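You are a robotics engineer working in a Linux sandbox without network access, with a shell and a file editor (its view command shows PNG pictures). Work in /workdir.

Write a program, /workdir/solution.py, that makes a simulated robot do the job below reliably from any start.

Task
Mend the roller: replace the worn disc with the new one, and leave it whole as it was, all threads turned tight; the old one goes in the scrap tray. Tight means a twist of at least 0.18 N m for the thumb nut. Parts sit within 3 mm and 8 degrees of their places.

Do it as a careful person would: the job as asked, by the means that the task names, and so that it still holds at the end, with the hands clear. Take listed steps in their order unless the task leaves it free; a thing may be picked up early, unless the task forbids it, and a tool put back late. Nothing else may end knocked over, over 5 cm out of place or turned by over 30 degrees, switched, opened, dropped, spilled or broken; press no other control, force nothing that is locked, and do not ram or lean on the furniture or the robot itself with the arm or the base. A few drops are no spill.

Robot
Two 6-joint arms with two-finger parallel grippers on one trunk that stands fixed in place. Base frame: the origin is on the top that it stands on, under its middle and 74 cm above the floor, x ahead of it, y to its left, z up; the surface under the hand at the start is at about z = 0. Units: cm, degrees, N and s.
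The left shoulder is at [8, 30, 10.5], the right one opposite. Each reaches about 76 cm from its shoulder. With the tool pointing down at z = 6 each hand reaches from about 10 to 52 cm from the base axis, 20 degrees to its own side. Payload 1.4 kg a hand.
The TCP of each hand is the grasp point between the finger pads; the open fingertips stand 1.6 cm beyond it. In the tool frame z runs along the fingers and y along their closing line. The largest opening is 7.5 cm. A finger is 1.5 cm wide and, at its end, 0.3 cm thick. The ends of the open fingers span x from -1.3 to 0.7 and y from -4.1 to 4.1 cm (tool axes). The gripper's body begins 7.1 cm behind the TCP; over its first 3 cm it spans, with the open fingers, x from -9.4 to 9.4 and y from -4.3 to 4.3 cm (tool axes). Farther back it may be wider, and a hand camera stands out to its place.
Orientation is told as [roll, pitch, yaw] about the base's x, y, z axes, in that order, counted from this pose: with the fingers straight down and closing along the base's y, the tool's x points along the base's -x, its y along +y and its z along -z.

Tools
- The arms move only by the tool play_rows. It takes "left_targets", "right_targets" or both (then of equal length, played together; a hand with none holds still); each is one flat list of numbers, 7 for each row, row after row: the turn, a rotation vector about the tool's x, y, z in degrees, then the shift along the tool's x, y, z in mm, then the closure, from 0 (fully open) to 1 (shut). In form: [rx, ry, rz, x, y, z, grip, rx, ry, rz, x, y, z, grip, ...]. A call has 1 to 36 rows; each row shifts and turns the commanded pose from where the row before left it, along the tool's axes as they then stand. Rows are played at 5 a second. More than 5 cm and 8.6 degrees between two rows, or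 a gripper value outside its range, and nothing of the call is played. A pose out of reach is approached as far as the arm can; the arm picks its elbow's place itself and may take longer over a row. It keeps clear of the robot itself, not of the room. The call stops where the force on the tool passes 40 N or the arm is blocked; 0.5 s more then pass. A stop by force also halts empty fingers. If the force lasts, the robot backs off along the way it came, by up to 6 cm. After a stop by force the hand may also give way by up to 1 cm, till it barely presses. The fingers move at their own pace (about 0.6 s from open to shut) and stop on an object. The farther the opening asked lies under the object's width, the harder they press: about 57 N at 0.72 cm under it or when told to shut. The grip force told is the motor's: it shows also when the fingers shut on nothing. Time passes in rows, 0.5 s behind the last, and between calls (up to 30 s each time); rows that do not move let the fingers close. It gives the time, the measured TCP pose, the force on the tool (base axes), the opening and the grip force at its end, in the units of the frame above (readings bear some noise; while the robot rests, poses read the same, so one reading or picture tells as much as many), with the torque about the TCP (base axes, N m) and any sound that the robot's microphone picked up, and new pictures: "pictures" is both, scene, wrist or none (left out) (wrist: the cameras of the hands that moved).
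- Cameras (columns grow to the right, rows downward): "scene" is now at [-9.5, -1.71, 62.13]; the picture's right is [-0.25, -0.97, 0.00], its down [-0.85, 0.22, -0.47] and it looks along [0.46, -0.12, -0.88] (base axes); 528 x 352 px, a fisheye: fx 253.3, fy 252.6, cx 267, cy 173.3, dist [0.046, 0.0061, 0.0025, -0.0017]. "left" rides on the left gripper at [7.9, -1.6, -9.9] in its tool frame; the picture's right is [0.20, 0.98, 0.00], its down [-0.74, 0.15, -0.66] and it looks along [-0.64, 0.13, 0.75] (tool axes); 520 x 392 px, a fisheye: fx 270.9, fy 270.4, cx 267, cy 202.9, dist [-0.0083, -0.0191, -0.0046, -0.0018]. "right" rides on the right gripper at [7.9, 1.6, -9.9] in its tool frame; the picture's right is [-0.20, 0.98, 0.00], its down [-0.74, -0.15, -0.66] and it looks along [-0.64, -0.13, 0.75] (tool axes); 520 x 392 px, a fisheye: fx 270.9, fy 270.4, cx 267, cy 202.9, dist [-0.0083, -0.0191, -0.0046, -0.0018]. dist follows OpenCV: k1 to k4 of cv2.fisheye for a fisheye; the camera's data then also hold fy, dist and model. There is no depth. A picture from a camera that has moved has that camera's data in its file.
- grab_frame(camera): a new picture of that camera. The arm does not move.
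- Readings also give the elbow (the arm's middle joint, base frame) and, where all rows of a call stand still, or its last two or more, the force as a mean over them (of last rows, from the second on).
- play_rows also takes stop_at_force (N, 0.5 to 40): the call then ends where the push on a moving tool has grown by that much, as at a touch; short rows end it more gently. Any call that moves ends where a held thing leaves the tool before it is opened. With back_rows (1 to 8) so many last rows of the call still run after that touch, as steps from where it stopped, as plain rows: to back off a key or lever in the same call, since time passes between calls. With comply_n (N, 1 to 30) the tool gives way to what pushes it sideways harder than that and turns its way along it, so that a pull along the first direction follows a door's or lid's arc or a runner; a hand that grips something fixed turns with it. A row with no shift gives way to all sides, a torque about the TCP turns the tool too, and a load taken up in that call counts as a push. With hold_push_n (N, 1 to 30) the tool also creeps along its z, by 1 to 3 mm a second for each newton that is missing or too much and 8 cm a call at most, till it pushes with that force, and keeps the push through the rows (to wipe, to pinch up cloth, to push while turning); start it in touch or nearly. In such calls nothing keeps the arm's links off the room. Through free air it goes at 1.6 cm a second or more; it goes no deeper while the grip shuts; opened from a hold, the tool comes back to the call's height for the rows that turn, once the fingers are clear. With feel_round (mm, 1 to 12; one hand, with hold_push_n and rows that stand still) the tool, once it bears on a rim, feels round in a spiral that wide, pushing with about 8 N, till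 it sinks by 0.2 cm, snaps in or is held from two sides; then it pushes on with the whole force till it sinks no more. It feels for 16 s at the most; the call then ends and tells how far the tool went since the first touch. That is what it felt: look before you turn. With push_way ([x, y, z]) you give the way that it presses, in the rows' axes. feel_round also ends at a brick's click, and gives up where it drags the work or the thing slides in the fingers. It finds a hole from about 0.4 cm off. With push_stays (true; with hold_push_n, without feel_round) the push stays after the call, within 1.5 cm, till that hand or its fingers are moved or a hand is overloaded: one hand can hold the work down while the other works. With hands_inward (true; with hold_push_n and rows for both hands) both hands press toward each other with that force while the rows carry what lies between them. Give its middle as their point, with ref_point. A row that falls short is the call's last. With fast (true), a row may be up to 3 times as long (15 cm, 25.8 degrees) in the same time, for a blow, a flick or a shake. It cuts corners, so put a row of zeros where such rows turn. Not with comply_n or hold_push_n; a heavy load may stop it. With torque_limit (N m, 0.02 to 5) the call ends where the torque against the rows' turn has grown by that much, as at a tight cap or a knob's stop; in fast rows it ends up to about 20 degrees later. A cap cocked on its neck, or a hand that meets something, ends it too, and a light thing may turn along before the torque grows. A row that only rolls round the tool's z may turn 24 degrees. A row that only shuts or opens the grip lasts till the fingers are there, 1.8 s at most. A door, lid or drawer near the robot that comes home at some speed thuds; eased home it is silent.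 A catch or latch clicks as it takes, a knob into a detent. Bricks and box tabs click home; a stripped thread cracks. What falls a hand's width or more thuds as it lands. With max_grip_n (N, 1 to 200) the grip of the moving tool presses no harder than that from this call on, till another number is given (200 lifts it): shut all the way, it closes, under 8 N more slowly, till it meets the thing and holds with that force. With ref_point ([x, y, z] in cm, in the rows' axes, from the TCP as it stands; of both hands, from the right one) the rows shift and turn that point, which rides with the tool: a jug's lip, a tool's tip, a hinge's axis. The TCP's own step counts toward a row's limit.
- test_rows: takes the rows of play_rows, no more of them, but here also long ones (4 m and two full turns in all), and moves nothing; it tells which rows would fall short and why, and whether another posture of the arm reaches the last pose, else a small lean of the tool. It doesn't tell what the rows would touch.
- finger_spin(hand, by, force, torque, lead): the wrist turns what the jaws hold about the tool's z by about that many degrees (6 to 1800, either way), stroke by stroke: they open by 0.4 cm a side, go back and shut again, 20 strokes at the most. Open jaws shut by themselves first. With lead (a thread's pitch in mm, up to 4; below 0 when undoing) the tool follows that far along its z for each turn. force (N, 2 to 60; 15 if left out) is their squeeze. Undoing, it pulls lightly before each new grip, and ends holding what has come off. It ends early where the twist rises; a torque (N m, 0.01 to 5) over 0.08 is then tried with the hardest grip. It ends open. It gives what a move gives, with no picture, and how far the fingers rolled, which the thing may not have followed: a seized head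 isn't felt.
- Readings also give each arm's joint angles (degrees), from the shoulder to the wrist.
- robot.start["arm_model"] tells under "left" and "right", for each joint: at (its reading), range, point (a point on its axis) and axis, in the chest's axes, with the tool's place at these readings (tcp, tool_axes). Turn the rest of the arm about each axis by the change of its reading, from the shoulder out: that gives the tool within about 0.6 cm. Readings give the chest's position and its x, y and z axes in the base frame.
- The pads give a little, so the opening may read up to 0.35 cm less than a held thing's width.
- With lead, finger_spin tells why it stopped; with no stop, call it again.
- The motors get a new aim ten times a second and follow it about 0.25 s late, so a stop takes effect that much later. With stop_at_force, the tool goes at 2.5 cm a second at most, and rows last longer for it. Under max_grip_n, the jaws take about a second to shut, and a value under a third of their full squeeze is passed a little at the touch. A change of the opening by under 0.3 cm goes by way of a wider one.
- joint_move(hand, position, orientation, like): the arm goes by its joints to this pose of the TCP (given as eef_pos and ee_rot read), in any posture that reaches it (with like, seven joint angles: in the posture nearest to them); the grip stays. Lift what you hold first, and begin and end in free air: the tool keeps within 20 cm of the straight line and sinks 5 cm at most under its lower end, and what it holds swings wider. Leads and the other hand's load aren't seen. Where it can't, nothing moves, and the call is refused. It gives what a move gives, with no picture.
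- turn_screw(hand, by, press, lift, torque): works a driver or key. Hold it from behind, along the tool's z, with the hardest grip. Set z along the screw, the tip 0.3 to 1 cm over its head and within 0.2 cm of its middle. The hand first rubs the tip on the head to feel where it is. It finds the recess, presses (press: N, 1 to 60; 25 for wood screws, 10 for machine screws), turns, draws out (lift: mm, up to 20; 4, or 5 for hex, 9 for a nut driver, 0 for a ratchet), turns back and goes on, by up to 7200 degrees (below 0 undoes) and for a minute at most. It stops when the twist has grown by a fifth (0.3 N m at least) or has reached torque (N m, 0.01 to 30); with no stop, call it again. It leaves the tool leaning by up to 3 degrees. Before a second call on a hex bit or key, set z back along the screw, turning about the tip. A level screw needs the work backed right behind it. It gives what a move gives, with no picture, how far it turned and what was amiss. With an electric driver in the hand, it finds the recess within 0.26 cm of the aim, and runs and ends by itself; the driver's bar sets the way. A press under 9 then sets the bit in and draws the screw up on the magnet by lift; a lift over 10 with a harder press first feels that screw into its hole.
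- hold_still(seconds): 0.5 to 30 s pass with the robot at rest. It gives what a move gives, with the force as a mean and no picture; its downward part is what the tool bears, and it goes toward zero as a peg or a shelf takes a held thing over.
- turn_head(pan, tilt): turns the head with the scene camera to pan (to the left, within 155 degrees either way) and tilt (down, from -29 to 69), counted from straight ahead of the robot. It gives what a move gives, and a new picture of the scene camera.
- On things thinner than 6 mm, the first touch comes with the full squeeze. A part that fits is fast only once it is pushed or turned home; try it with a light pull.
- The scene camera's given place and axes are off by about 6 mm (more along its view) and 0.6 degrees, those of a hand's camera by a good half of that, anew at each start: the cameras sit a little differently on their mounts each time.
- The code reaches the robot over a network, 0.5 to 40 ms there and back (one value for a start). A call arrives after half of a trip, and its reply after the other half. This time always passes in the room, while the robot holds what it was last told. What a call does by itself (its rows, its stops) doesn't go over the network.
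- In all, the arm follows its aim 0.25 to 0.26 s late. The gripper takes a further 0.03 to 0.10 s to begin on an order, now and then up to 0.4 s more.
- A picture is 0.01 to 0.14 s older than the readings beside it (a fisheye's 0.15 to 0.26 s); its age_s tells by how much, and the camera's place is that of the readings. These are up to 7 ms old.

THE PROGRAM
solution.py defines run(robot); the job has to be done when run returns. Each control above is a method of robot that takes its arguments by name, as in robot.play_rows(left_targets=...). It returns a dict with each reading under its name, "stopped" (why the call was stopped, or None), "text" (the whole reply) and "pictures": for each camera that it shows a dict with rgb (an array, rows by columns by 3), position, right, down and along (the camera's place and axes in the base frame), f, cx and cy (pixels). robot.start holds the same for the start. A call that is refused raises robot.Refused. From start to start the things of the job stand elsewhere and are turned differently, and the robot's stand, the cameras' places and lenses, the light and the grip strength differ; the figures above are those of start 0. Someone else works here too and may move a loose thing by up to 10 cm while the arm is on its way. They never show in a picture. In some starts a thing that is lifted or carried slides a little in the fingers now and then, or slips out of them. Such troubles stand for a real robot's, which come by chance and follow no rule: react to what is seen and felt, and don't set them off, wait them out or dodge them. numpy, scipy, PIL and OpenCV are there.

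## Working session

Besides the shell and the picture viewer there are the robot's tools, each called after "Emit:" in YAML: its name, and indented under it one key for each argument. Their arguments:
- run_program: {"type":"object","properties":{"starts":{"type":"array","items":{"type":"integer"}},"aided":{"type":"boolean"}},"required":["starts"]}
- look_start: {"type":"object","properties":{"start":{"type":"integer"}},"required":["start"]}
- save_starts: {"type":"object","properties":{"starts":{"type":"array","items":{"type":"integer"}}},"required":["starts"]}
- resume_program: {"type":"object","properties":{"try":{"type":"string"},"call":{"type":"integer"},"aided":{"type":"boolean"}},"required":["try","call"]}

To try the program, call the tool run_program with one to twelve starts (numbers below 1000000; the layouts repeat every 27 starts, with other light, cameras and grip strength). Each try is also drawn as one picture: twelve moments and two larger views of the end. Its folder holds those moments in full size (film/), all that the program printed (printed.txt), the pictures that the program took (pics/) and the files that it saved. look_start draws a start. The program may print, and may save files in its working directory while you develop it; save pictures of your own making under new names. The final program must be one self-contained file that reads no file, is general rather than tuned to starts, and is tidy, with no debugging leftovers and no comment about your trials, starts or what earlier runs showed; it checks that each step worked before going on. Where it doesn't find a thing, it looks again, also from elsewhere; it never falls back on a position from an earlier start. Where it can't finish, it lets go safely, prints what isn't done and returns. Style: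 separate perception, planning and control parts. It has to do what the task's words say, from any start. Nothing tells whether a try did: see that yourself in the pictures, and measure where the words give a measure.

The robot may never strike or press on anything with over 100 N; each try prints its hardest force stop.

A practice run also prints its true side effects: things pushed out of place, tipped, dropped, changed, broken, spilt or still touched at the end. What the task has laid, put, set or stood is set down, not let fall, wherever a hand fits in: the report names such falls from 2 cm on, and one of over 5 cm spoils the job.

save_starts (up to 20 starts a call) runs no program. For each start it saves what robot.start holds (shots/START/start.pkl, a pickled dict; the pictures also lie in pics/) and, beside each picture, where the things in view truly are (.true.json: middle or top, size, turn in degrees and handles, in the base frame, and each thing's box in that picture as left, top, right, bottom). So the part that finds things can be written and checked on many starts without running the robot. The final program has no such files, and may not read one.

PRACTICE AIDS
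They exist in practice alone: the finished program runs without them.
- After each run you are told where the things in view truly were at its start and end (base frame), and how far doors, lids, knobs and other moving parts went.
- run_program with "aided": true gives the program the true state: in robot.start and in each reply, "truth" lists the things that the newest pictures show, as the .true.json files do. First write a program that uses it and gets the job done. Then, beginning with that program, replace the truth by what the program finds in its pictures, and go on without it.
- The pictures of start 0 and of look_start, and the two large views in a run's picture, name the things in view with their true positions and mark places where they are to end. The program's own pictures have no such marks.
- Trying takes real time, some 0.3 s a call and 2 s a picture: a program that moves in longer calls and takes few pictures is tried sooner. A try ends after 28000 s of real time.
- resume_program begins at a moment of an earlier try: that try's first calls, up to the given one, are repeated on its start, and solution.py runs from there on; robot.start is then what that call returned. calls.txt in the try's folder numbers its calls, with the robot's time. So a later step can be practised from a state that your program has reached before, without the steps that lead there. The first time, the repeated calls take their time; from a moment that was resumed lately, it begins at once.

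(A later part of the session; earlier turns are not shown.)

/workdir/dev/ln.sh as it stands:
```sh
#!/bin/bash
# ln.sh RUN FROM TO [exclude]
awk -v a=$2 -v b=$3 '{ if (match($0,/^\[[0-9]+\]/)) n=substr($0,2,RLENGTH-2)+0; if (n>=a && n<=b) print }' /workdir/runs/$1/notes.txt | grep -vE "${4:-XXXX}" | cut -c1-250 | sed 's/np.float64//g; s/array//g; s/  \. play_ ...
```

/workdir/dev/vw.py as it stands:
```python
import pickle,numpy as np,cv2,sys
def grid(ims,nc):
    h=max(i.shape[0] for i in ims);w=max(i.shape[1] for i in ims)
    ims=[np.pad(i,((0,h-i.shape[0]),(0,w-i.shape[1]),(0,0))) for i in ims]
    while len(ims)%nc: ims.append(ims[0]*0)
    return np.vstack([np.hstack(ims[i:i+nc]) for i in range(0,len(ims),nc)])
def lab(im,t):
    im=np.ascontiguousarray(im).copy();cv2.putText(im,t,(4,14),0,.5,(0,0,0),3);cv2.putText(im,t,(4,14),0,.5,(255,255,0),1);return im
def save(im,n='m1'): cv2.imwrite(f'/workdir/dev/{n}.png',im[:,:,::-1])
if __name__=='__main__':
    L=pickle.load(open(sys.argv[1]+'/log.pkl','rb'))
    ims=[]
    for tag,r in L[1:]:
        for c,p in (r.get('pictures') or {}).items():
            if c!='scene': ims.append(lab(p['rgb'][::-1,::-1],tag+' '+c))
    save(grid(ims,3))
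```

View /workdir/runs/012_start12/film.png

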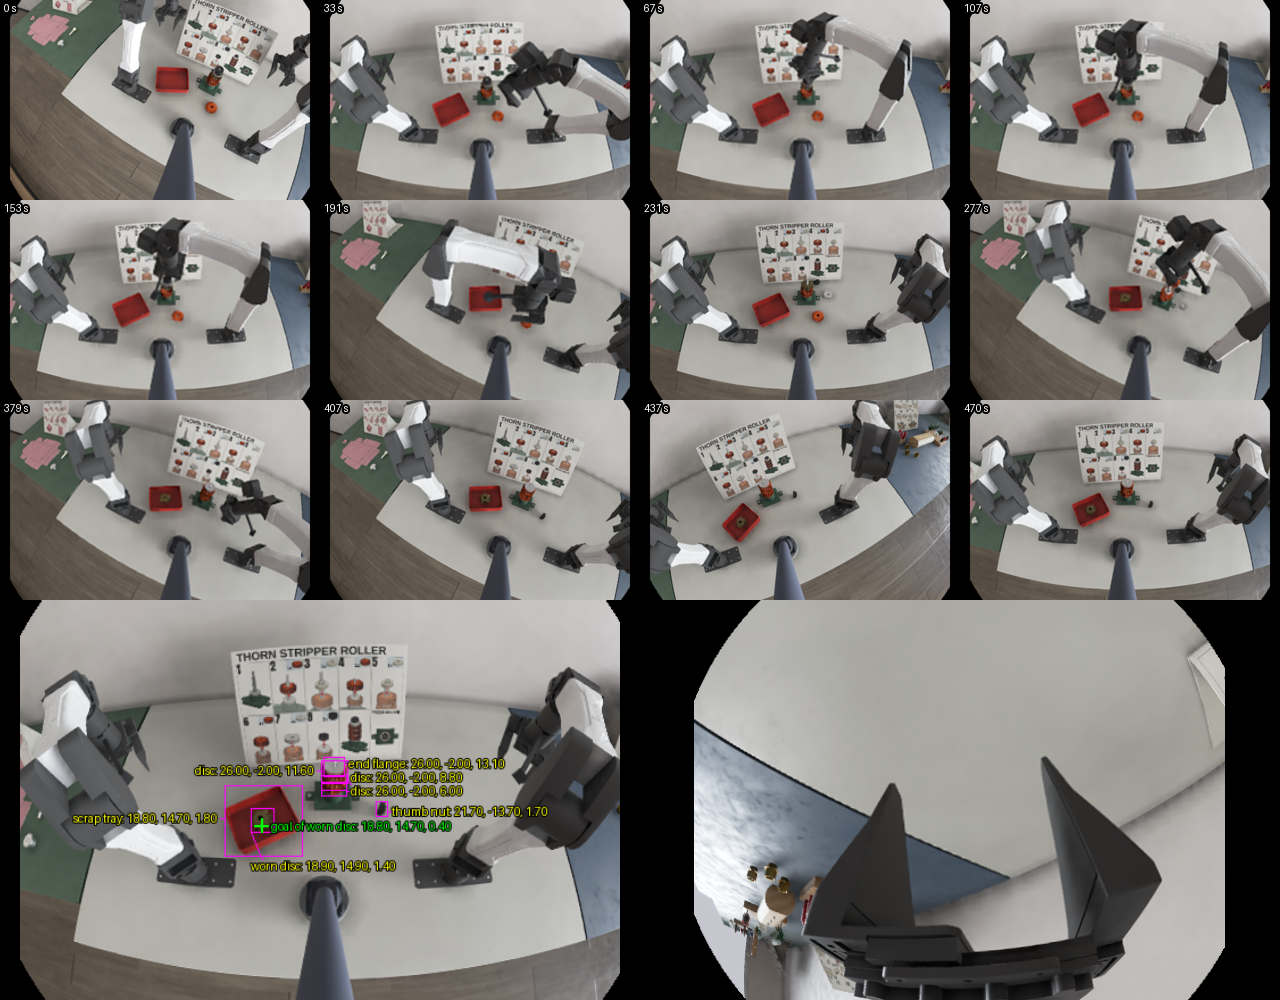

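```bash
cd /workdir; dev/ln.sh 012_start12 237 400 "register|route|sink|blob" | grep -E "TRUTH|fit|pick|w [0-3]" | cut -c1-170; cat dev/pics.py dev/crop.py dev/sol.py
```

```text
[237] TRUTH end flange [26.0, -2.0, 13.1] 57.00 180
[237] fit end flange 46 0.90 0.43 [27.17 -2.18 12.57 0.04 -0.11 -0.53] [-0.01 -0. -0.03] 
[237] pick right ((36.67498565662088), 30) 0.05
[240] fit thumb nut 41 0.85 1.00 [35.68 -7.88 0.84 0.01 0.09 0. ] [-0.24 -0.16 0.55] 
[242] fit thumb nut 36 0.75 0.98 [35.69 -7.83 0.46 0.08 0.02 0. ] [ 0.01 0.05 -0.38] 
[244] fit thumb nut 28 0.62 0.97 [35.56 -7.94 0.4 0.09 -0. 0. ] [-0.13 -0.11 -0.06] 
[246] r t344 [34.42, -8.56, 1.98] [-1.1, -27.4, 39.1] F [0.64, 0.23, 0.68] T [0.0, -0.02, 0.0] w 3.37 56.00
[247] r t345 [34.23, -8.78, 8.46] [-1.0, -26.7, 39.0] F [-1.1, -0.5, -1.1] T [0.02, 0.02, -0.01] w 3.37 55.90
[248] r t348 [26.32, -3.33, 17.81] [-1.0, -26.9, 55.2] F [0.9, 1.6, 0.8] T [-0.02, 0.04, -0.02] w 3.37 56.10
[249] r t348 [26.27, -3.34, 17.83] [-1.0, -26.8, 55.2] F [0.9, -0.6, -0.8] T [0.02, 0.0, -0.01] w 3.37 55.70
[250] r t349 [26.25, -3.32, 17.84] [-1.1, -26.8, 55.2] F [-0.12, -0.32, -0.75] T [0.0, 0.01, 0.02] w 3.37 55.50
[250] TRUTH thumb nut [25.9, -2.0, 17.4] 135.00 91
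[250] fit thumb nut 10 0.22 0.97 [27.07 -2.3 16.16 -0.33 0.5 16.22] [-0.02 -0.02 -0.06] 
[250] fit thumb nut 22 0.48 0.94 [27.21 -2.16 15.99 -1.35 2.14 16.2 ] [ 0.12 0.11 -0.22] 
[251] r t350 [25.15, -4.65, 18.13] [-1.1, -27.4, 55.4] F [0.6, 0.7, 0.4] T [-0.02, 0.02, 0.04] w 3.37 56.50
[252] r t351 [25.16, -4.65, 18.12] [-1.1, -27.4, 55.4] F [0.61, 0.61, 0.19] T [-0.03, 0.0, 0.02] w 3.37 56.30
[252] TRUTH thumb nut [24.8, -3.4, 17.7] 135.00 90
[252] fit thumb nut 11 0.23 0.97 [25.99 -3.62 16.46 0.09 0. 16.37] [-0.03 -0.01 -0.05] 
[252] fit thumb nut 21 0.43 0.94 [26.06 -3.6 16.37 -2.66 2.11 16.32] [ 0.04 0.01 -0.14] 
[253] r t352 [23.3, -7.02, 18.16] [-1.1, -27.5, 55.4] F [0.3, 0.8, 1.0] T [0.0, -0.02, 0.02] w 3.37 55.00
[254] r t352 [23.29, -7.02, 18.15] [-1.1, -27.5, 55.4] F [0.57, 0.35, 0.23] T [0.04, 0.03, 0.02] w 3.37 55.20
[254] TRUTH thumb nut [23.0, -5.8, 17.8] 135.00 90
[254] fit thumb nut 21 0.36 0.97 [24.08 -5.96 16.49 0.27 -0.15 16.39] [-0.04 -0. -0.06] 
[254] fit thumb nut 31 0.51 0.95 [24.06 -6.03 16.47 -3.65 2.17 16.3 ] [-0.05 -0.08 -0.08] 
[255] r t354 [26.16, -3.34, 17.51] [0.5, -31.7, 54.2] F [0.4, 1.1, -0.5] T [-0.03, -0.03, 0.01] w 3.37 56.20
[256] r t354 [26.29, -3.22, 17.36] [0.5, -31.6, 54.1] F [-0.4, 1.0, 0.6] T [-0.04, 0.03, -0.03] w 3.37 55.90
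[257] r t355 [26.34, -3.24, 17.22] [0.6, -31.6, 54.1] F [0.6, 0.0, 1.2] T [0.01, 0.01, 0.03] w 3.37 56.30
[258] r t356 [26.35, -3.21, 16.98] [0.6, -31.5, 54.1] F [0.5, -0.5, 1.4] T [-0.03, -0.01, -0.02] w 3.37 56.10
[259] r t357 [26.37, -3.2, 16.97] [0.9, -31.7, 53.9] F [0.1, 0.9, 1.7] T [-0.03, 0.01, 0.01] w 3.37 55.80
[260] r t357 [26.41, -3.17, 16.95] [1.1, -31.9, 53.8] F [0.2, 0.8, 3.5] T [-0.04, 0.02, -0.04] w 3.37 55.60
[261] r t358 [26.41, -3.19, 16.94] [1.1, -32.2, 53.8] F [-0.5, 0.8, 2.8] T [0.0, -0.02, -0.05] w 3.37 55.80
[262] r t359 [26.37, -3.14, 16.93] [1.1, -32.3, 53.9] F [1.2, -1.1, 2.6] T [-0.02, 0.01, 0.02] w 3.37 55.70
[263] r t359 [26.38, -3.14, 16.92] [1.0, -32.5, 54.0] F [-0.1, -0.7, 3.1] T [-0.01, 0.03, 0.0] w 3.37 55.90
[264] r t360 [26.19, -3.45, 18.09] [1.0, -31.7, 53.9] F [-0.6, -0.9, -1.7] T [0.04, 0.0, -0.01] w 3.37 55.90
[265] r t361 [26.18, -3.45, 18.09] [1.0, -31.7, 54.0] F [-0.49, -0.56, -1.15] T [0.04, 0.02, 0.02] w 3.37 56.20
[266] r t362 [26.18, -3.44, 18.1] [1.0, -31.7, 54.0] F [-0.33, -1.03, -0.67] T [0.0, 0.0, 0.02] w 3.37 55.60
[266] TRUTH thumb nut [25.8, -2.1, 17.8] 135.00 86
[266] fit thumb nut 24 0.44 0.96 [27.03 -2.36 16.53 0.26 0.06 16.12] [ 0.03 -0.02 -0.01] 
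[266] fit thumb nut 24 0.44 0.96 [27.11 -2.38 16.51 -1.8 -1.15 16.16] [ 0.1 -0.04 -0.02] 
[267] r t362 [25.24, -4.63, 18.18] [1.0, -31.8, 54.0] F [-0.1, 1.0, 0.8] T [-0.03, 0.0, 0.04] w 3.37 55.30
[268] r t363 [25.24, -4.74, 18.11] [1.0, -31.8, 54.0] F [0.68, 0.64, 0.07] T [-0.01, 0.03, 0.03] w 3.37 56.10
[268] TRUTH thumb nut [24.9, -3.4, 17.9] 135.00 86
[268] fit thumb nut 16 0.35 0.95 [26.04 -3.63 16.55 0.32 -0.08 16.13] [ 0. 0. -0.] 
[268] fit thumb nut 27 0.52 0.98 [26.02 -3.28 16.36 2.51 -4.86 16.03] [-0.02 0.35 -0.19] 
[269] r t364 [26.48, -3.5, 17.77] [1.9, -26.9, 53.3] F [1.3, 0.0, -0.3] T [0.0, -0.01, -0.01] w 3.37 55.00
[270] r t365 [26.52, -3.43, 17.45] [2.1, -26.3, 53.6] F [0.1, -0.2, -0.1] T [0.0, -0.03, -0.01] w 3.37 55.40
[271] r t366 [26.57, -3.38, 17.41] [2.1, -26.3, 53.6] F [-0.1, 0.2, -0.9] T [0.0, 0.06, -0.04] w 3.37 55.60
[272] r t366 [26.65, -3.3, 17.34] [2.1, -26.4, 53.6] F [-0.6, -0.1, -0.5] T [0.01, -0.01, -0.03] w 3.37 55.90
[273] r t367 [26.63, -3.34, 17.09] [2.1, -26.3, 53.6] F [0.8, 0.4, 1.4] T [-0.04, 0.02, 0.03] w 3.37 56.20
[274] r t368 [26.63, -3.33, 17.08] [2.1, -26.5, 53.6] F [-0.8, 0.6, 2.4] T [-0.03, 0.02, 0.01] w 3.37 56.00
[275] r t369 [26.64, -3.35, 17.07] [2.1, -26.8, 53.6] F [-0.9, 0.2, 0.5] T [-0.05, -0.01, -0.03] w 3.37 55.50
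[276] r t369 [26.61, -3.33, 17.05] [2.1, -27.1, 53.4] F [0.0, 0.7, 3.8] T [-0.02, 0.03, 0.02] w 3.37 55.90
[277] r t370 [26.32, -3.6, 18.34] [2.2, -26.5, 53.5] F [-0.8, -2.1, -1.3] T [0.01, -0.05, -0.01] w 3.37 56.30
[278] r t371 [26.37, -3.64, 18.35] [2.2, -26.5, 53.5] F [-0.71, -0.63, -0.79] T [0.04, -0.01, -0.05] w 3.37 55.80
[279] r t372 [26.37, -3.63, 18.35] [2.2, -26.5, 53.5] F [-0.54, -0.46, -1.07] T [0.03, 0.0, 0.03] w 3.37 55.90
[279] TRUTH thumb nut [26.0, -2.3, 17.9] 135.00 91
[279] fit thumb nut 20 0.36 0.98 [27.04 -2.28 16.44 0.12 -0.12 16.26] [-0.02 0. -0. ] 
[279] fit thumb nut 24 0.46 0.95 [27.38 -2.18 16.37 2.69 4.11 16.35] [ 0.32 0.1 -0.07] 
[280] r t372 [25.32, -5.03, 18.49] [2.2, -26.7, 53.5] F [1.3, 0.9, 1.2] T [0.02, -0.03, -0.02] w 3.37 55.70
[281] r t373 [25.33, -5.03, 18.48] [2.2, -26.7, 53.5] F [0.56, 0.51, 0.01] T [0.01, -0.02, -0.01] w 3.37 55.70
[281] TRUTH thumb nut [25.0, -3.7, 18.1] 135.00 91
[281] fit thumb nut 20 0.38 0.98 [25.98 -3.65 16.59 0.25 -0.31 16.3 ] [-0.01 -0. -0.01] 
[281] fit thumb nut 26 0.49 0.94 [26.59 -3.67 16.51 -2.95 0.15 16.26] [ 0.6 -0.02 -0.08] 
[282] r t374 [23.57, -7.32, 18.44] [2.2, -26.8, 53.5] F [1.2, 1.7, 1.0] T [0.0, -0.02, 0.0] w 3.37 55.50
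[283] r t375 [23.54, -7.37, 18.41] [2.2, -26.7, 53.4] F [0.37, 1.07, 0.04] T [-0.02, -0.04, -0.02] w 3.37 55.50
[283] TRUTH thumb nut [23.2, -6.1, 18.0] 135.00 91
[283] fit thumb nut 19 0.29 0.98 [24.15 -5.99 16.5 0.3 -0.36 16.25] [-0.02 -0.01 -0. ] 
[283] fit thumb nut 25 0.40 0.95 [24.53 -6.1 16.51 -2.29 1.78 16.21] [ 0.36 -0.11 0. ] 
[284] r t377 [21.44, -15.09, 9.11] [4.2, -26.9, 74.3] F [-0.1, 1.0, -0.1] T [-0.04, 0.04, -0.03] w 3.37 55.90
[285] r t377 [21.43, -15.1, 9.1] [4.2, -26.9, 74.3] F [0.09, 0.46, -0.17] T [-0.02, 0.05, 0.02] w 3.37 55.30
[285] TRUTH thumb nut [21.1, -14.0, 8.6] 157.00 91
[286] r t379 [21.6, -15.24, 2.74] [4.0, -26.7, 74.7] F [0.2, 0.5, 0.4] T [-0.04, 0.04, -0.01] w 3.37 54.90
[287] r t380 [21.55, -15.15, 2.39] [4.0, -26.7, 74.9] F [1.7, -0.1, 1.0] T [0.0, 0.01, -0.01] w 3.37 55.20
[288] r t381 [21.66, -15.07, 2.19] [3.9, -26.9, 75.0] F [-1.1, -0.1, 0.5] T [-0.02, 0.01, 0.01] w 3.37 55.40
[289] r t382 [21.78, -15.01, 2.17] [3.6, -27.3, 75.0] F [-0.8, -0.4, 2.9] T [0.0, 0.02, 0.03] w 3.37 55.60
[290] r t382 [21.99, -14.78, 2.1] [3.2, -28.1, 75.2] F [-1.0, -1.4, 5.9] T [-0.02, -0.05, -0.03] w 3.37 55.50
[292] pick right ((44.83506961306637), 25) 3.57
[295] TRUTH thumb nut [21.7, -13.7, 1.7] 158.00 90
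[295] fit thumb nut 35 0.42 1.00 [ 22.93 -13.38 0.46 0.03 -0.04 38.42] [0.44 0.22 0.46] 
[295] fit thumb nut 34 0.41 1.00 [ 22.98 -13.35 0.41 0.07 -0.02 -0. ] [-0.27 -0.35 0.41] 
[299] fit thumb nut 12 0.57 0.58 [ 23.29 -13.36 0.01 -0. 0.01 0. ] [0.29 0.39 0.01] 
[299] pick right ((43.90474155823719), 25) 3.53
[302] fit thumb nut 38 0.45 1.00 [ 23.02 -13.28 0.3 0.09 -0.08 -0. ] [-0.27 0.08 0.29] 
[302] fit thumb nut 38 0.45 1.00 [ 23.03 -13.27 0.29 0.09 -0.08 -0. ] [-0.22 -0.02 0.29] 
[306] fit thumb nut 2 0.14 0.46 [ 14.73 -33.07 0.13 0. 0. 0. ] [ 0.23 -0.32 0.13] 
[306] fit thumb nut 6 0.29 0.46 [ 21.81 -14.4 0.09 0. 0. 0. ] [ 0.31 -0.15 0.09] 
[307] fit thumb nut 8 0.38 0.50 [ 22.52 -15.01 -0.01 -0. -0. 0. ] [ 0.02 0.24 -0.01] 
[308] fit thumb nut 7 0.58 1.00 [ 14.35 -35.03 -0. 0. -0. 0. ] [-0.4 -0.28 -0. ] 
[310] fit thumb nut 9 0.15 0.47 [17.22 22.79 0. 0. -0. -0. ] [-0.03 0.04 0. ] 
[312] fit thumb nut 17 0.57 0.99 [ 23.13 -15.47 -0.11 -0.02 -0. -0. ] [-0.12 0.03 -0.11] 
[312] pick right ((40.30018276939446), 25) 2.78
[316] fit thumb nut 7 0.08 0.35 [ 23.28 -15.6 -0.08 -0.01 0.01 0. ] [ 0.15 -0.12 0.02] 
[316] fit thumb nut 30 0.37 1.00 [ 23.06 -13.32 0.24 0. -0.01 -0. ] [-0.19 -0.32 0.24] 
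[320] fit thumb nut 12 0.57 0.59 [ 23.21 -13.34 0.07 -0. 0.01 -0. ] [0.46 0.16 0.07] 
[320] pick right ((44.07943051143005), 25) 3.59
[323] fit thumb nut 33 0.38 1.00 [ 23.04 -13.3 0.29 0.08 -0.04 -0. ] [-0.17 0.04 0.23] 
[323] fit thumb nut 36 0.42 1.00 [ 23.05 -13.28 0.29 0.05 -0.05 -0. ] [-0.2 -0.28 0.29] 
[327] fit thumb nut 1 0.07 0.39 [ 16.26 -34.91 -0.02 -0. 0. 0. ] [ 0.01 0.09 -0.02] 
[327] fit thumb nut 5 0.56 0.99 [ 12.93 -33.13 -0.02 0. -0.01 0. ] [-0.32 -0.13 -0.02] 
[328] fit thumb nut 6 0.29 0.48 [ 22.48 -15.06 -0.01 -0. -0. 0. ] [-0.02 0.19 -0.01] 
[329] fit thumb nut 8 0.73 1.00 [ 14.34 -35.1 -0.04 -0. -0. 0. ] [-0.41 -0.1 -0.04] 
[331] fit thumb nut 8 0.14 0.47 [16.83 22.6 0.01 0. -0. -0. ] [-0.17 -0.15 0.01] 
[333] fit thumb nut 16 0.53 1.00 [ 23.12 -15.25 -0.27 -0.01 -0.01 0. ] [-0.13 0.25 -0.27] 
[333] pick right ((40.7424243330486), 25) 2.92
[337] fit thumb nut 21 0.25 0.54 [ 22.83 -14.94 -0.27 -0.03 -0.04 0. ] [-0.29 0.31 0. ] 
[337] fit thumb nut 29 0.35 1.00 [ 23.06 -13.3 0.26 -0. -0.03 0. ] [-0.19 -0.3 0.26] 
[341] fit thumb nut 12 0.57 0.59 [ 23.2 -13.33 0.09 0.01 0.01 0. ] [ 0.45 -0.08 0.09] 
[341] pick right ((44.11761744011403), 25) 3.60
[344] fit thumb nut 42 0.49 1.00 [ 23.02 -13.29 0.33 0.06 -0.03 -0. ] [-0.17 0.04 0.24] 
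[344] fit thumb nut 44 0.52 1.00 [ 23.02 -13.27 0.3 0.06 -0.07 -0. ] [-0.23 -0.27 0.3 ] 
[346] fit thumb nut 41 0.41 0.99 [ 22.84 -13.51 0.56 0.11 -0.05 -0. ] [-0.19 -0.24 0.25] 
[346] fit thumb nut 36 0.36 0.99 [ 22.84 -13.48 0.59 0.08 -0. -0. ] [-0.66 -0.48 0.59] 
 return self.pick_up(part)
 File "solution.py", line 1363, in pick_up
 raise Trouble(f"the {part.name} could not be picked up")
<run_path>.Trouble: the thumb nut could not be picked up
# pics.py run ncols scale idx...
from sol import *
L=pickle.load(open('/workdir/runs/'+sys.argv[1]+'/log.pkl','rb'))
idx=[int(a) for a in sys.argv[4:]] or [i for i,l in enumerate(L) if i and l[2].get('pictures')]
if len(idx)==1 and idx[0]<0: idx=[i for i,l in enumerate(L) if i>=-idx[0] and l[2].get('pictures')]
ims=[]
for i in idx:
    for c,p in L[i][2]['pictures'].items():
        im=p['rgb'] if c=='scene' else p['rgb'][::-1,::-1]
        ims.append(lab(cv2.resize(im,None,fx=float(sys.argv[3]),fy=float(sys.argv[3]),interpolation=cv2.INTER_AREA if float(sys.argv[3])<1 else cv2.INTER_CUBIC),'%d %s'%(i,c)))
save(grid(ims,int(sys.argv[2])));print(idx)
# crop.py ncols zoom half run:idx:x:y ...   (x,y in flipped picture)
from sol import *
nc,z,h=int(sys.argv[1]),float(sys.argv[2]),int(sys.argv[3]);C={};ims=[]
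for a in sys.argv[4:]:
    r,i,x,y=a.split(':');i,x,y=int(i),int(x),int(y)
    if r not in C: C[r]=pickle.load(open('/workdir/runs/'+r+'/log.pkl','rb'))
    (c,p),=C[r][i][2]['pictures'].items();im=p['rgb'] if c=='scene' else p['rgb'][::-1,::-1]
    im=np.pad(im,((h,h),(h,h),(0,0)))[y:y+2*h,x:x+2*h]
    ims.append(lab(cv2.resize(im,None,fx=z,fy=z,interpolation=cv2.INTER_CUBIC),a))
save(grid(ims,nc))
# offline import of the dev build's parts
import sys,glob,pickle,json;sys.path.insert(0,'/workdir/dev')
from vw import *
import os
for f in ['a_geom','b_shapes']+[os.path.basename(x)[:-3] for x in sorted(glob.glob('/workdir/src/c_*.py'))]+['d_plan','e_arm']+['f_job']*os.path.exists('/workdir/src/f_job.py'): exec(compile(open(f'/workdir/src/{f}.py').read(),f'/workdir/src/{f}.py','exec'))
np.set_printoptions(precision=2,suppress=True,linewidth=220)
NOTES=[];VERB=[0]
def note(*a):
    NOTES.append(a)
    if VERB[0]: print(*[('%.2f'%x if isinstance(x,(float,np.floating)) else x) for x in a])
def _pp(T): return np.r_[T[:3, 3], Rotation.from_matrix(T[:3, :3]).as_euler('xyz', degrees=True)]
def _tp(T): return np.r_[T[:3, 3], Rotation.from_matrix(T[:3, :3] @ TOOL_DOWN).as_euler('xyz', degrees=True)]
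pp,tp=_pp,_tp
def shot(s): return pickle.load(open(f'/workdir/shots/{s}/start.pkl','rb')),json.load(open(f'/workdir/shots/{s}/pics/000_scene.true.json'))['things']
def overlay(pic,shape,centre,hw=(60,60),z=3,count=None,text='',flip=True):
    c=pic.project(centre);x0,y0=int(c[0]-hw[0]),int(c[1]-hw[1])
    im=np.pad(pic.rgb,((300,300),(300,300),(0,0)))[300+y0:300+y0+2*hw[1],300+x0:300+x0+2*hw[0]]
    im=cv2.resize(im,None,fx=z,fy=z,interpolation=cv2.INTER_CUBIC)
    if shape:
        for p in Drawing(pic,shape).outline(count or len(shape)).pixels[::2]: cv2.circle(im,tuple(np.round(((p-[x0,y0]+.5)*z-.5)*8).astype(int)),6,(0,255,255),-1,16,3)
    return lab(im[::-1,::-1] if flip else im,text)
def looks(run):
    """(index, picture, info, truth poses in the program's frame)"""
    L=pickle.load(open(f'/workdir/runs/{run}/log.pkl','rb'));C=pickle.load(open(f'/workdir/runs/{run}/cams.pkl','rb'))
    rol=[t for t in shot(int(run.split('start')[1].split('_')[0])%27)[1] if t['name']=='thumb nut'][0]['centre']
    for i,c in C.items():
        p=Picture(L[i][2]['pictures'][c['side']]);p.camera=c['mount'];p.cover(finger_shape(c['opening'])+[(DARK,box(1.9,7,-7.5,-7.1))],3);p.camera=c['camera']
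        W=c['stand']@inverse(upright(rol));T={}
        for t in L[i][2].get('truth') or []:
            if 'centre' not in t or t['name']=='nylon spacer' or (t['name']=='disc' and t['centre'][2] in(6.0,8.8) and t['yaw']==-90): continue
            T['new disc' if t['name']=='disc' else t['name']]=W@upright(t['centre'],t['centre'][2]-{'disc':1,'worn disc':1,'thumb nut':.9,'end flange':.5}.get(t['name'],t['centre'][2]),t['yaw']+90)
        yield i,p,c,T
```

```bash
cd /workdir; echo 14; dev/ln.sh 012_start14 196 232 "register|route|sink|blob" | grep -E "TRUTH|fit|pick|held|probe|w [0-4]" | cut -c1-200; echo 23;  dev/ln.sh 012_start23 150 175 "register|route|sink|blob" | grep -E "TRUTH|fit|pick|held|probe|w [0-5]" | cut -c1-200; echo 25; dev/ln.sh 012_start25 114 130 "register|route|sink|blob" | grep -E "TRUTH|fit|pick|held|probe|w [0-4]" | cut -c1-200
```

```text
14
[197] TRUTH disc [31.0, -2.0, 11.6] 30.00 0
[197] fit new disc 50 0.51 0.87 [30.43 -1.21 10.62 -0.06 -0.02 0.64] [0. 0. 0.02] -0.27
[197] pick right ((48.43276081653929), 15) 3.34
[200] fit end flange 99 0.73 0.64 [ 22.05 -12.24 0.04 0.01 -0.03 -1.44] [ 0.1 -0.23 0.04] 
[202] fit end flange 105 0.62 0.75 [ 22.04 -12.2 0.02 -0. -0.06 -1.44] [-0.01 0.04 -0.02] 
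[204] fit end flange 149 0.81 0.86 [ 21.99 -12.24 0.05 0.05 0.06 -1.44] [-0.05 -0.04 0.03] 
[206] r t279 [22.83, -13.48, 1.85] [-0.7, -14.6, 49.9] F [-0.16, -0.12, 0.48] T [-0.02, 0.01, 0.03] w 4.33 55.60
[207] r t281 [22.84, -13.64, 8.43] [-0.7, -14.7, 49.9] F [-0.8, -0.5, -1.5] T [0.01, 0.01, -0.03] w 4.33 55.90
[208] r t282 [26.21, -9.69, 17.8] [-0.8, -15.8, 50.4] F [1.2, -0.2, 1.6] T [0.05, 0.0, 0.05] w 0.00 39.20 stopped in row 7 (right hand): the held thing left the tool; the commanded pose is now the mea
[212] TRUTH end flange [22.8, -13.3, 0.5] -103.00 0
[212] fit end flange 17 0.33 -0.66 [30.43 -1.23 12.34 0.06 0.01 -0.07] [ 0. -0.01 -0.26] 
[214] fit end flange 18 0.33 -0.63 [30.43 -1.22 12.32 0.05 0.02 -0.07] [ 0.01 -0.01 -0.28] 
[216] fit end flange 23 0.43 -0.61 [30.42 -1.22 12.3 0.05 -0.05 -0.07] [-0.01 -0.01 -0.3 ] 
[218] fit end flange 16 1.00 0.48 [ 22.38 -12.51 -0.09 0. 0. 0. ] [-0.12 -0.01 -0.09] 
[218] pick right ((46.88239132861455), 15) 3.80
[221] fit end flange 100 0.74 0.63 [ 22.14 -12.52 0.01 -0.07 -0.05 0. ] [-0.24 -0.01 0.1 ] 
[223] fit end flange 114 0.68 0.73 [ 22.11 -12.53 0.03 -0.15 -0.06 0. ] [-0.03 -0.01 0.02] 
[225] fit end flange 148 0.82 0.80 [ 22.08 -12.53 0.04 -0.1 0.04 0. ] [-0.03 0. 0.01] 
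[229] r t310 [22.84, -13.71, 1.85] [-0.8, -14.1, 48.6] F [-0.56, -0.01, 0.01] T [-0.04, 0.03, -0.01] w 4.22 56.50
[230] r t312 [22.84, -13.84, 8.57] [-1.0, -13.6, 48.7] F [-0.4, -1.1, -0.8] T [0.08, -0.01, 0.04] w 4.22 54.80
[231] r t314 [31.25, -2.64, 18.32] [-0.9, -14.0, 50.9] F [-1.7, -0.9, -2.0] T [-0.02, 0.02, -0.02] w 4.22 55.50
[232] r t314 [31.3, -2.47, 18.24] [-0.9, -14.3, 51.1] F [-1.0, -2.7, -2.1] T [0.0, -0.03, 0.02] w 4.22 55.10
23
[150] fit new disc 214 0.92 1.00 [ 25.71 -20.35 0.07 -0.05 0.06 14.31] [-0.04 -0.01 0.02] -0.56
[152] fit new disc 228 0.87 1.00 [ 25.7 -20.36 0.04 -0.12 -0.11 14.14] [-0.02 -0.01 -0.03] -1.04
[154] r t232 [25.62, -21.49, 1.84] [1.8, -18.4, 23.8] F [-0.1, 0.17, 1.05] T [-0.05, -0.03, 0.02] w 5.44 55.80
[155] r t233 [25.65, -21.48, 8.62] [1.8, -18.1, 23.8] F [-0.6, -0.1, -1.1] T [0.01, -0.03, -0.02] w 5.54 0.10
[156] r t234 [25.88, -21.4, 12.04] [1.8, -18.4, 23.8] F [0.1, 0.4, 1.3] T [0.04, 0.07, -0.01] w 0.00 43.70 stopped in row 4 (right hand): the held thing left the tool; the commanded pose is now the me
[160] TRUTH disc [25.9, -21.2, 1.0] -143.00 0
[160] fit new disc 5 0.05 0.02 [25.84 3.85 10.58 -0.03 -0.04 6.34] [-0.02 0.03 -0.02] -23.07
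[160] fit new disc 9 0.06 0.00 [25.86 3.82 12.36 -0.01 0. 5.22] [ 0.01 -0. 0.06] 19.49
[162] fit new disc 4 0.04 0.02 [25.84 3.83 10.7 -0.01 -0.01 6.36] [-0.01 0.01 0.1 ] -3.69
[162] fit new disc 3 0.02 0.00 [25.88 3.83 12.2 -0.05 0.06 -0.67] [ 0.02 0. -0.1 ] -11.20
[164] fit new disc 7 0.06 0.05 [25.87 3.83 10.87 -0.01 0.02 9.08] [0.01 0.01 0.27] -8.02
[164] fit new disc 5 0.03 0.03 [25.86 3.82 12.34 0.02 0.01 0.57] [ 0. -0. 0.04] -19.84
[166] fit new disc 26 0.93 1.00 [ 25.65 -20.36 -0.07 0.01 0.01 6.44] [ 0.15 -0.11 -0.07] 7.09
[166] pick right ((26.120302619564296), 20) 2.90
[169] fit new disc 178 0.86 1.00 [ 25.58 -20.45 0.07 -0.17 0.11 6.95] [-0.08 -0.09 0.14] -0.32
[171] fit new disc 208 0.89 1.00 [ 25.48 -20.47 0.09 -0.11 0.11 6.86] [-0.09 -0.02 0.02] -0.22
[173] fit new disc 235 0.89 1.00 [ 25.51 -20.45 0.04 -0.22 0.03 6.74] [ 0.02 0.02 -0.04] -1.20
[175] r t263 [25.4, -21.57, 1.8] [1.4, -18.0, 16.1] F [0.16, 0.13, -0.13] T [0.02, -0.03, 0.01] w 5.47 55.80
25
[115] r t180 [25.26, -10.85, 14.95] [2.1, -19.5, 39.1] F [0.22, 0.26, 0.82] T [-0.04, -0.03, -0.03] w 4.35 57.90
[116] r t182 [25.17, -10.96, 18.69] [2.1, -19.7, 39.2] F [0.1, -0.6, 0.8] T [0.04, 0.02, -0.02] w 0.00 39.70 stopped in row 8 (right hand): the held thing left the tool; the commanded pose is now the 
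[120] TRUTH end flange [26.1, -12.0, 13.1] -88.00 0
[120] fit end flange 35 0.59 0.71 [ 27.55 -11.73 12.63 0.08 -0.01 -0.72] [ 0.02 -0.03 0.03] 
[126] r t191 [25.21, -10.94, 14.93] [2.1, -19.0, 39.2] F [0.61, 0.37, 0.62] T [-0.04, -0.01, 0.0] w 4.32 58.30
[127] r t194 [25.19, -11.02, 18.69] [2.1, -18.8, 39.2] F [-1.3, -1.8, -1.7] T [0.03, -0.02, -0.03] w 4.32 57.70
[128] r t197 [28.82, -32.66, 9.11] [-0.9, -18.6, 25.2] F [0.8, -0.7, 1.4] T [-0.04, 0.04, 0.01] w 4.32 58.00
[129] r t197 [28.82, -32.61, 9.12] [-0.9, -18.6, 25.3] F [0.41, -0.09, -0.31] T [-0.04, 0.0, 0.0] w 4.32 57.80
[129] TRUTH end flange [29.0, -32.3, 7.3] -103.00 0
[130] r t199 [28.57, -32.69, 3.04] [-1.1, -18.8, 25.2] F [-0.8, 1.0, 0.3] T [-0.04, 0.03, -0.03] w 4.32 58.10
```

```bash
cd /workdir; for r in 14 4; do echo $r; grep -E "\] (probe|held)" runs/012_start$r/notes.txt | cut -c1-160; done; echo 17; n=$(grep "CHECKPOINT 3" runs/012_start17/notes.txt | sed 's/\].*//;s/\[//'); dev/ln.sh 012_start17 $n $((n+30)) "register|route|blob" | cut -c1-180
```

```text
14
[170] held [30.53 -1.17 16.2  -0.32  0.38 -0.42] off axis [ 0.1   0.04 16.2 ]
[177] probe (0, 0, 0) 14.57
[233] held [30.44 -1.14 16.33 -0.35  0.17  2.59] off axis [ 0.01  0.07 16.33]
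[241] probe (0, 0, 0) 14.49
[266] held [30.34 -1.09 16.56  0.05 -0.14 37.75] off axis [-0.09  0.12 16.56]
[276] probe (0, 0, 0) 14.91
[279] held [30.39 -1.34 16.13  0.03 -0.27 37.3 ] off axis [-0.04 -0.13 16.13]
[289] probe (0.15, 0, 0) 15.00
[292] held [30.46 -1.23 16.27 -0.05 -0.04 37.43] off axis [ 0.03 -0.02 16.27]
[299] probe (-0.15, 0, 0) 14.59
4
[168] held [31.56 -6.53 16.56 -0.01  0.09 59.77] off axis [ 0.    0.03 16.56]
[175] probe (0, 0, 0) 14.39
[207] held [ 31.43  -6.51  16.5    0.31  -0.04 -10.28] off axis [-0.13  0.05 16.5 ]
[215] probe (0, 0, 0) 14.55
[243] held [31.53 -6.79 16.45  0.24  0.27 66.02] off axis [-0.03 -0.23 16.45]
[252] probe (0, 0, 0) 14.94
[255] held [31.58 -6.65 16.49  0.11  0.12 66.31] off axis [ 0.03 -0.09 16.49]
[267] probe (0.15, 0, 0) 15.00
[270] held [31.56 -6.67 16.46 -0.07 -0.12 66.14] off axis [ 0.   -0.11 16.46]
[277] probe (-0.15, 0, 0) 14.59
17
[125] r t194 [28.19, -34.44, 8.73] [-0.1, -16.7, 20.3] F [-0.8, 0.1, -0.9] T [-0.05, -0.03, 0.02] w 5.49 0.20
[125] CHECKPOINT 3 call 125
[126] l t195 [25.1, 43.81, 15.59] [-1.0, -10.9, 34.4] F [0.24, -0.2, -0.08] T [0.0, 0.02, 0.0] w 7.50 0.10
[127] r t197 [24.99, -43.39, 15.66] [1.2, -11.7, -33.8] F [0.7, -0.4, 1.5] T [0.01, -0.02, 0.03] w 5.49 0.00
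[128] l t202 [25.63, -1.89, 19.36] [-1.2, -16.1, -50.4] F [1.2, -2.5, 1.5] T [0.03, 0.04, 0.03] w 7.50 0.00
[129] l t202 [25.65, -1.86, 19.3] [-1.2, -16.1, -50.4] F [0.55, -0.62, 0.66] T [0.03, 0.04, -0.02] w 7.50 0.10
[129] TRUTH end flange [28.5, -34.0, 0.5] -124.00 0
[130] l t204 [25.75, -2.32, 13.43] [-1.2, -16.0, -50.4] F [1.7, -0.6, 0.6] T [-0.03, 0.02, -0.03] w 7.50 0.10
[131] l t205 [25.76, -2.23, 13.37] [-1.2, -16.3, -50.3] F [1.3, -1.7, 0.8] T [0.04, -0.04, 0.0] w 7.50 0.00
[132] l t206 [25.81, -2.21, 13.33] [-1.0, -16.3, -50.8] F [-0.2, 0.5, -0.4] T [-0.04, -0.01, 0.01] w 7.50 0.10
[133] l t206 [25.9, -2.11, 13.32] [-1.0, -16.3, -50.7] F [0.6, -0.1, -0.1] T [-0.01, 0.0, 0.0] w 7.50 0.00
[134] l t208 [25.9, -2.07, 13.29] [-1.2, -16.3, -50.7] F [-0.37, 0.0, 0.16] T [-0.01, 0.01, 0.01] w 5.46 52.80
[135] l t211 [25.86, -2.13, 19.23] [-1.3, -16.4, -50.7] F [0.7, -0.8, 0.9] T [0.01, 0.0, 0.05] w 5.46 53.40
[135] roomiest (([24.65, 15.92, 0.4 ]), (-47.01711383905043)) 1.51
[136] l t214 [24.83, 15.69, 10.01] [-0.5, -16.2, -47.7] F [0.4, -1.9, -0.1] T [0.01, -0.03, 0.01] w 5.46 53.30
[137] l t215 [24.83, 15.7, 10.01] [-0.5, -16.2, -47.7] F [0.54, -0.69, -0.08] T [-0.01, 0.03, 0.01] w 5.46 52.70
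[137] TRUTH worn disc [24.9, 15.8, 8.7] -87.00 0
[137] tray 74 0.40 [ 24.36 15.88 0.01 -0.04 0.32 -171.4 ]
[138] l t218 [24.81, 43.56, 15.21] [-1.4, -10.9, 33.9] F [0.5, -0.3, 0.0] T [0.0, -0.04, 0.01] w 5.46 52.60
[139] . turn_head
[139] TRUTH worn disc [24.9, 43.4, 14.0] -5.00 5
[139] tray 43 0.53 [ 24.58 16.05 0. -0.02 0. -172.07]
[139] roomiest (([24.58, 16.05, 0.4 ]), (-46.86242476816782)) 1.52
[140] l t222 [24.36, 16.22, 10.2] [-1.0, -16.4, -47.0] F [0.2, 0.9, -0.8] T [0.01, 0.03, 0.02] w 5.46 52.80
[141] l t223 [24.34, 16.2, 10.2] [-1.0, -16.4, -47.0] F [0.35, 0.01, 0.05] T [-0.04, -0.01, -0.01] w 5.46 53.20
[141] TRUTH worn disc [24.5, 16.4, 8.9] -86.00 0
[141] tray 73 0.38 [ 24.38 15.88 0.01 -0.03 0.33 -171.43]
[142] l t226 [24.93, 43.18, 15.44] [-1.1, -10.8, 33.5] F [-1.1, -1.5, -1.8] T [0.03, -0.01, 0.01] w 5.46 53.10
[143] . turn_head
[143] TRUTH worn disc [24.9, 43.0, 14.2] -6.00 5
[143] tray 41 0.51 [ 24.6 16.06 0. -0.03 0. -172.08]
[143] roomiest (([24.6 , 16.06, 0.4 ]), (-46.81849939999233)) 1.51
[144] l t230 [24.61, 16.26, 9.52] [-0.7, -16.3, -47.0] F [-1.0, 0.7, -0.7] T [-0.04, 0.01, 0.0] w 5.46 53.00
[145] l t231 [24.6, 16.25, 9.52] [-0.7, -16.3, -47.0] F [0.24, 0.48, -0.41] T [0.01, -0.01, -0.02] w 5.46 52.70
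[145] TRUTH worn disc [24.8, 16.4, 8.2] -86.00 0
[145] tray 85 0.43 [ 24.37 15.89 0.01 -0.04 0.35 -171.46]
[146] l t233 [24.26, 15.86, 3.55] [-0.5, -16.2, -48.0] F [-1.4, -0.9, 0.7] T [0.01, 0.03, 0.01] w 5.46 53.00
[147] l t233 [24.22, 16.01, 3.24] [-0.5, -16.0, -48.0] F [-1.4, -1.4, -0.1] T [0.03, 0.01, -0.04] w 5.46 52.70
[147] sink [0.06 0. 1.95] 0.00
[148] l t234 [24.26, 16.02, 2.92] [-0.4, -16.1, -48.0] F [0.4, -0.1, 0.2] T [-0.01, -0.02, -0.02] w 5.46 53.30
[148] sink [0.09 0.01 1.63] 0.00
[149] l t235 [24.26, 16.06, 2.74] [-0.4, -16.1, -48.0] F [-0.8, 0.2, 2.5] T [-0.01, 0.06, -0.01] w 5.46 53.20
[149] sink [0.09 0.05 1.46] 0.12
[150] l t235 [24.23, 15.98, 2.73] [-0.4, -16.2, -48.1] F [0.7, 0.4, 6.7] T [-0.04, 0.14, -0.02] w 5.46 52.70
[150] sink [ 0.06 -0.03 1.45] 0.41
[151] l t237 [24.27, 16.02, 2.76] [-0.4, -16.2, -48.3] F [-0.04, -0.24, 0.12] T [0.03, 0.01, 0.0] w 6.66 0.10
[152] l t238 [24.18, 16.2, 9.47] [-0.4, -15.9, -48.4] F [-0.7, -0.6, -0.4] T [-0.02, 0.01, -0.03] w 6.66 0.10
[153] l t239 [24.19, 16.2, 9.46] [-0.4, -15.8, -48.4] F [-0.05, 0.01, -0.24] T [0.01, 0.02, -0.02] w 6.66 0.10
[153] TRUTH worn disc [24.9, 16.4, 1.4] -86.00 0
[153] TRUTH scrap tray [23.1, 17.3, 1.8] -82.00 0
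[153] OVERVIEW
[154] l t242 [25.02, 43.61, 15.59] [-0.7, -11.0, 33.6] F [-1.3, -1.3, -1.6] T [0.0, -0.03, 0.01] w 6.66 0.10
[155] . turn_head
```

```bash
cd /workdir; grep -hE "\] tray" runs/012_start17/notes.txt | head -3; grep -m2 "TRUTH scrap" runs/012_start17/notes.txt; for d in runs/01[02]_*; do echo -n "$(basename $d): "; grep -E "\] tray" $d/notes.txt | awk '{printf "%s/%s ", $3,$4}'; echo; done; cd dev; cat t_survey.py; python3 pics.py 012_start17 2 1.2 137 139
```

```text
[5] tray 42 0.52 [  24.65   15.92    0.     -0.02    0.   -172.46]
[137] tray 74 0.40 [  24.36   15.88    0.01   -0.04    0.32 -171.4 ]
[139] tray 43 0.53 [  24.58   16.05    0.     -0.02    0.   -172.07]
[5]      TRUTH scrap tray [22.7, 17.1, 1.8] -83.00 0
[153]      TRUTH scrap tray [23.1, 17.3, 1.8] -82.00 0
010_start0: 91/0.98 225/0.94 
010_start1: 74/0.93 229/0.89 
010_start10: 43/0.54 288/0.94 
010_start11: 86/0.99 226/0.90 
010_start19: 85/0.91 222/0.75 
010_start2: 44/0.49 215/0.94 
010_start4: 78/0.78 244/0.96 
010_start5: 80/0.81 188/0.85 
010_start6: 42/0.53 227/0.93 
010_start7: 95/0.95 223/0.85 
010_start8: 86/0.99 145/0.58 
010_start9: 57/0.61 254/0.83 
012_start12: 93/0.94 224/0.93 
012_start14: 42/0.60 182/0.85 
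012_start15: 88/0.96 192/0.80 
012_start16: 89/0.97 219/0.88 
012_start17: 42/0.52 74/0.40 43/0.53 73/0.38 41/0.51 85/0.43 
012_start18: 64/0.65 218/0.94 
012_start21: 88/0.91 206/0.65 
012_start22: 81/0.84 218/0.91 
012_start23: 65/0.76 181/0.69 
012_start25: 70/0.71 278/0.93 
012_start26: 68/0.68 245/0.94 
012_start4: 79/0.79 243/0.97 
from sol import *
class R:
    def __init__(s,st): s.start=st
for run in sorted(glob.glob('../runs/009_*')):
    L=pickle.load(open(run+'/log.pkl','rb'))
    for n,kw,r in [l for l in L[:8] if l[0]=='turn_head'][:2]:
        J=Job(R(L[0][2]))
        for A in J.arms.values(): A._take(r)
        NOTES.clear();b=J.bench
        p=J.cover_fixtures(Picture(r['pictures']['scene']))
        b.stand=find_stand(p,b.roller_shape());b.leaflet=find_leaflet(J.cover_fixtures(p));b.tray=find_tray(J.cover_fixtures(p));d=find_part(p,NEW_DISC,True)
        print(run[8:],kw['pan'],[(n[0],)+tuple(round(float(x),2) for x in n[1:] if isinstance(x,(int,float,np.floating))) for n in NOTES],None if b.leaflet is None else pp(b.leaflet)[[0,1,5]],None if d is None else pp(d)[:3],[len(list(b.lookouts(A.model))) for A in J.arms.values()])
print({t['tilt'] for s in range(27) for t in shot(s)[1] if t['name']=='disc'})
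[137, 139]
```

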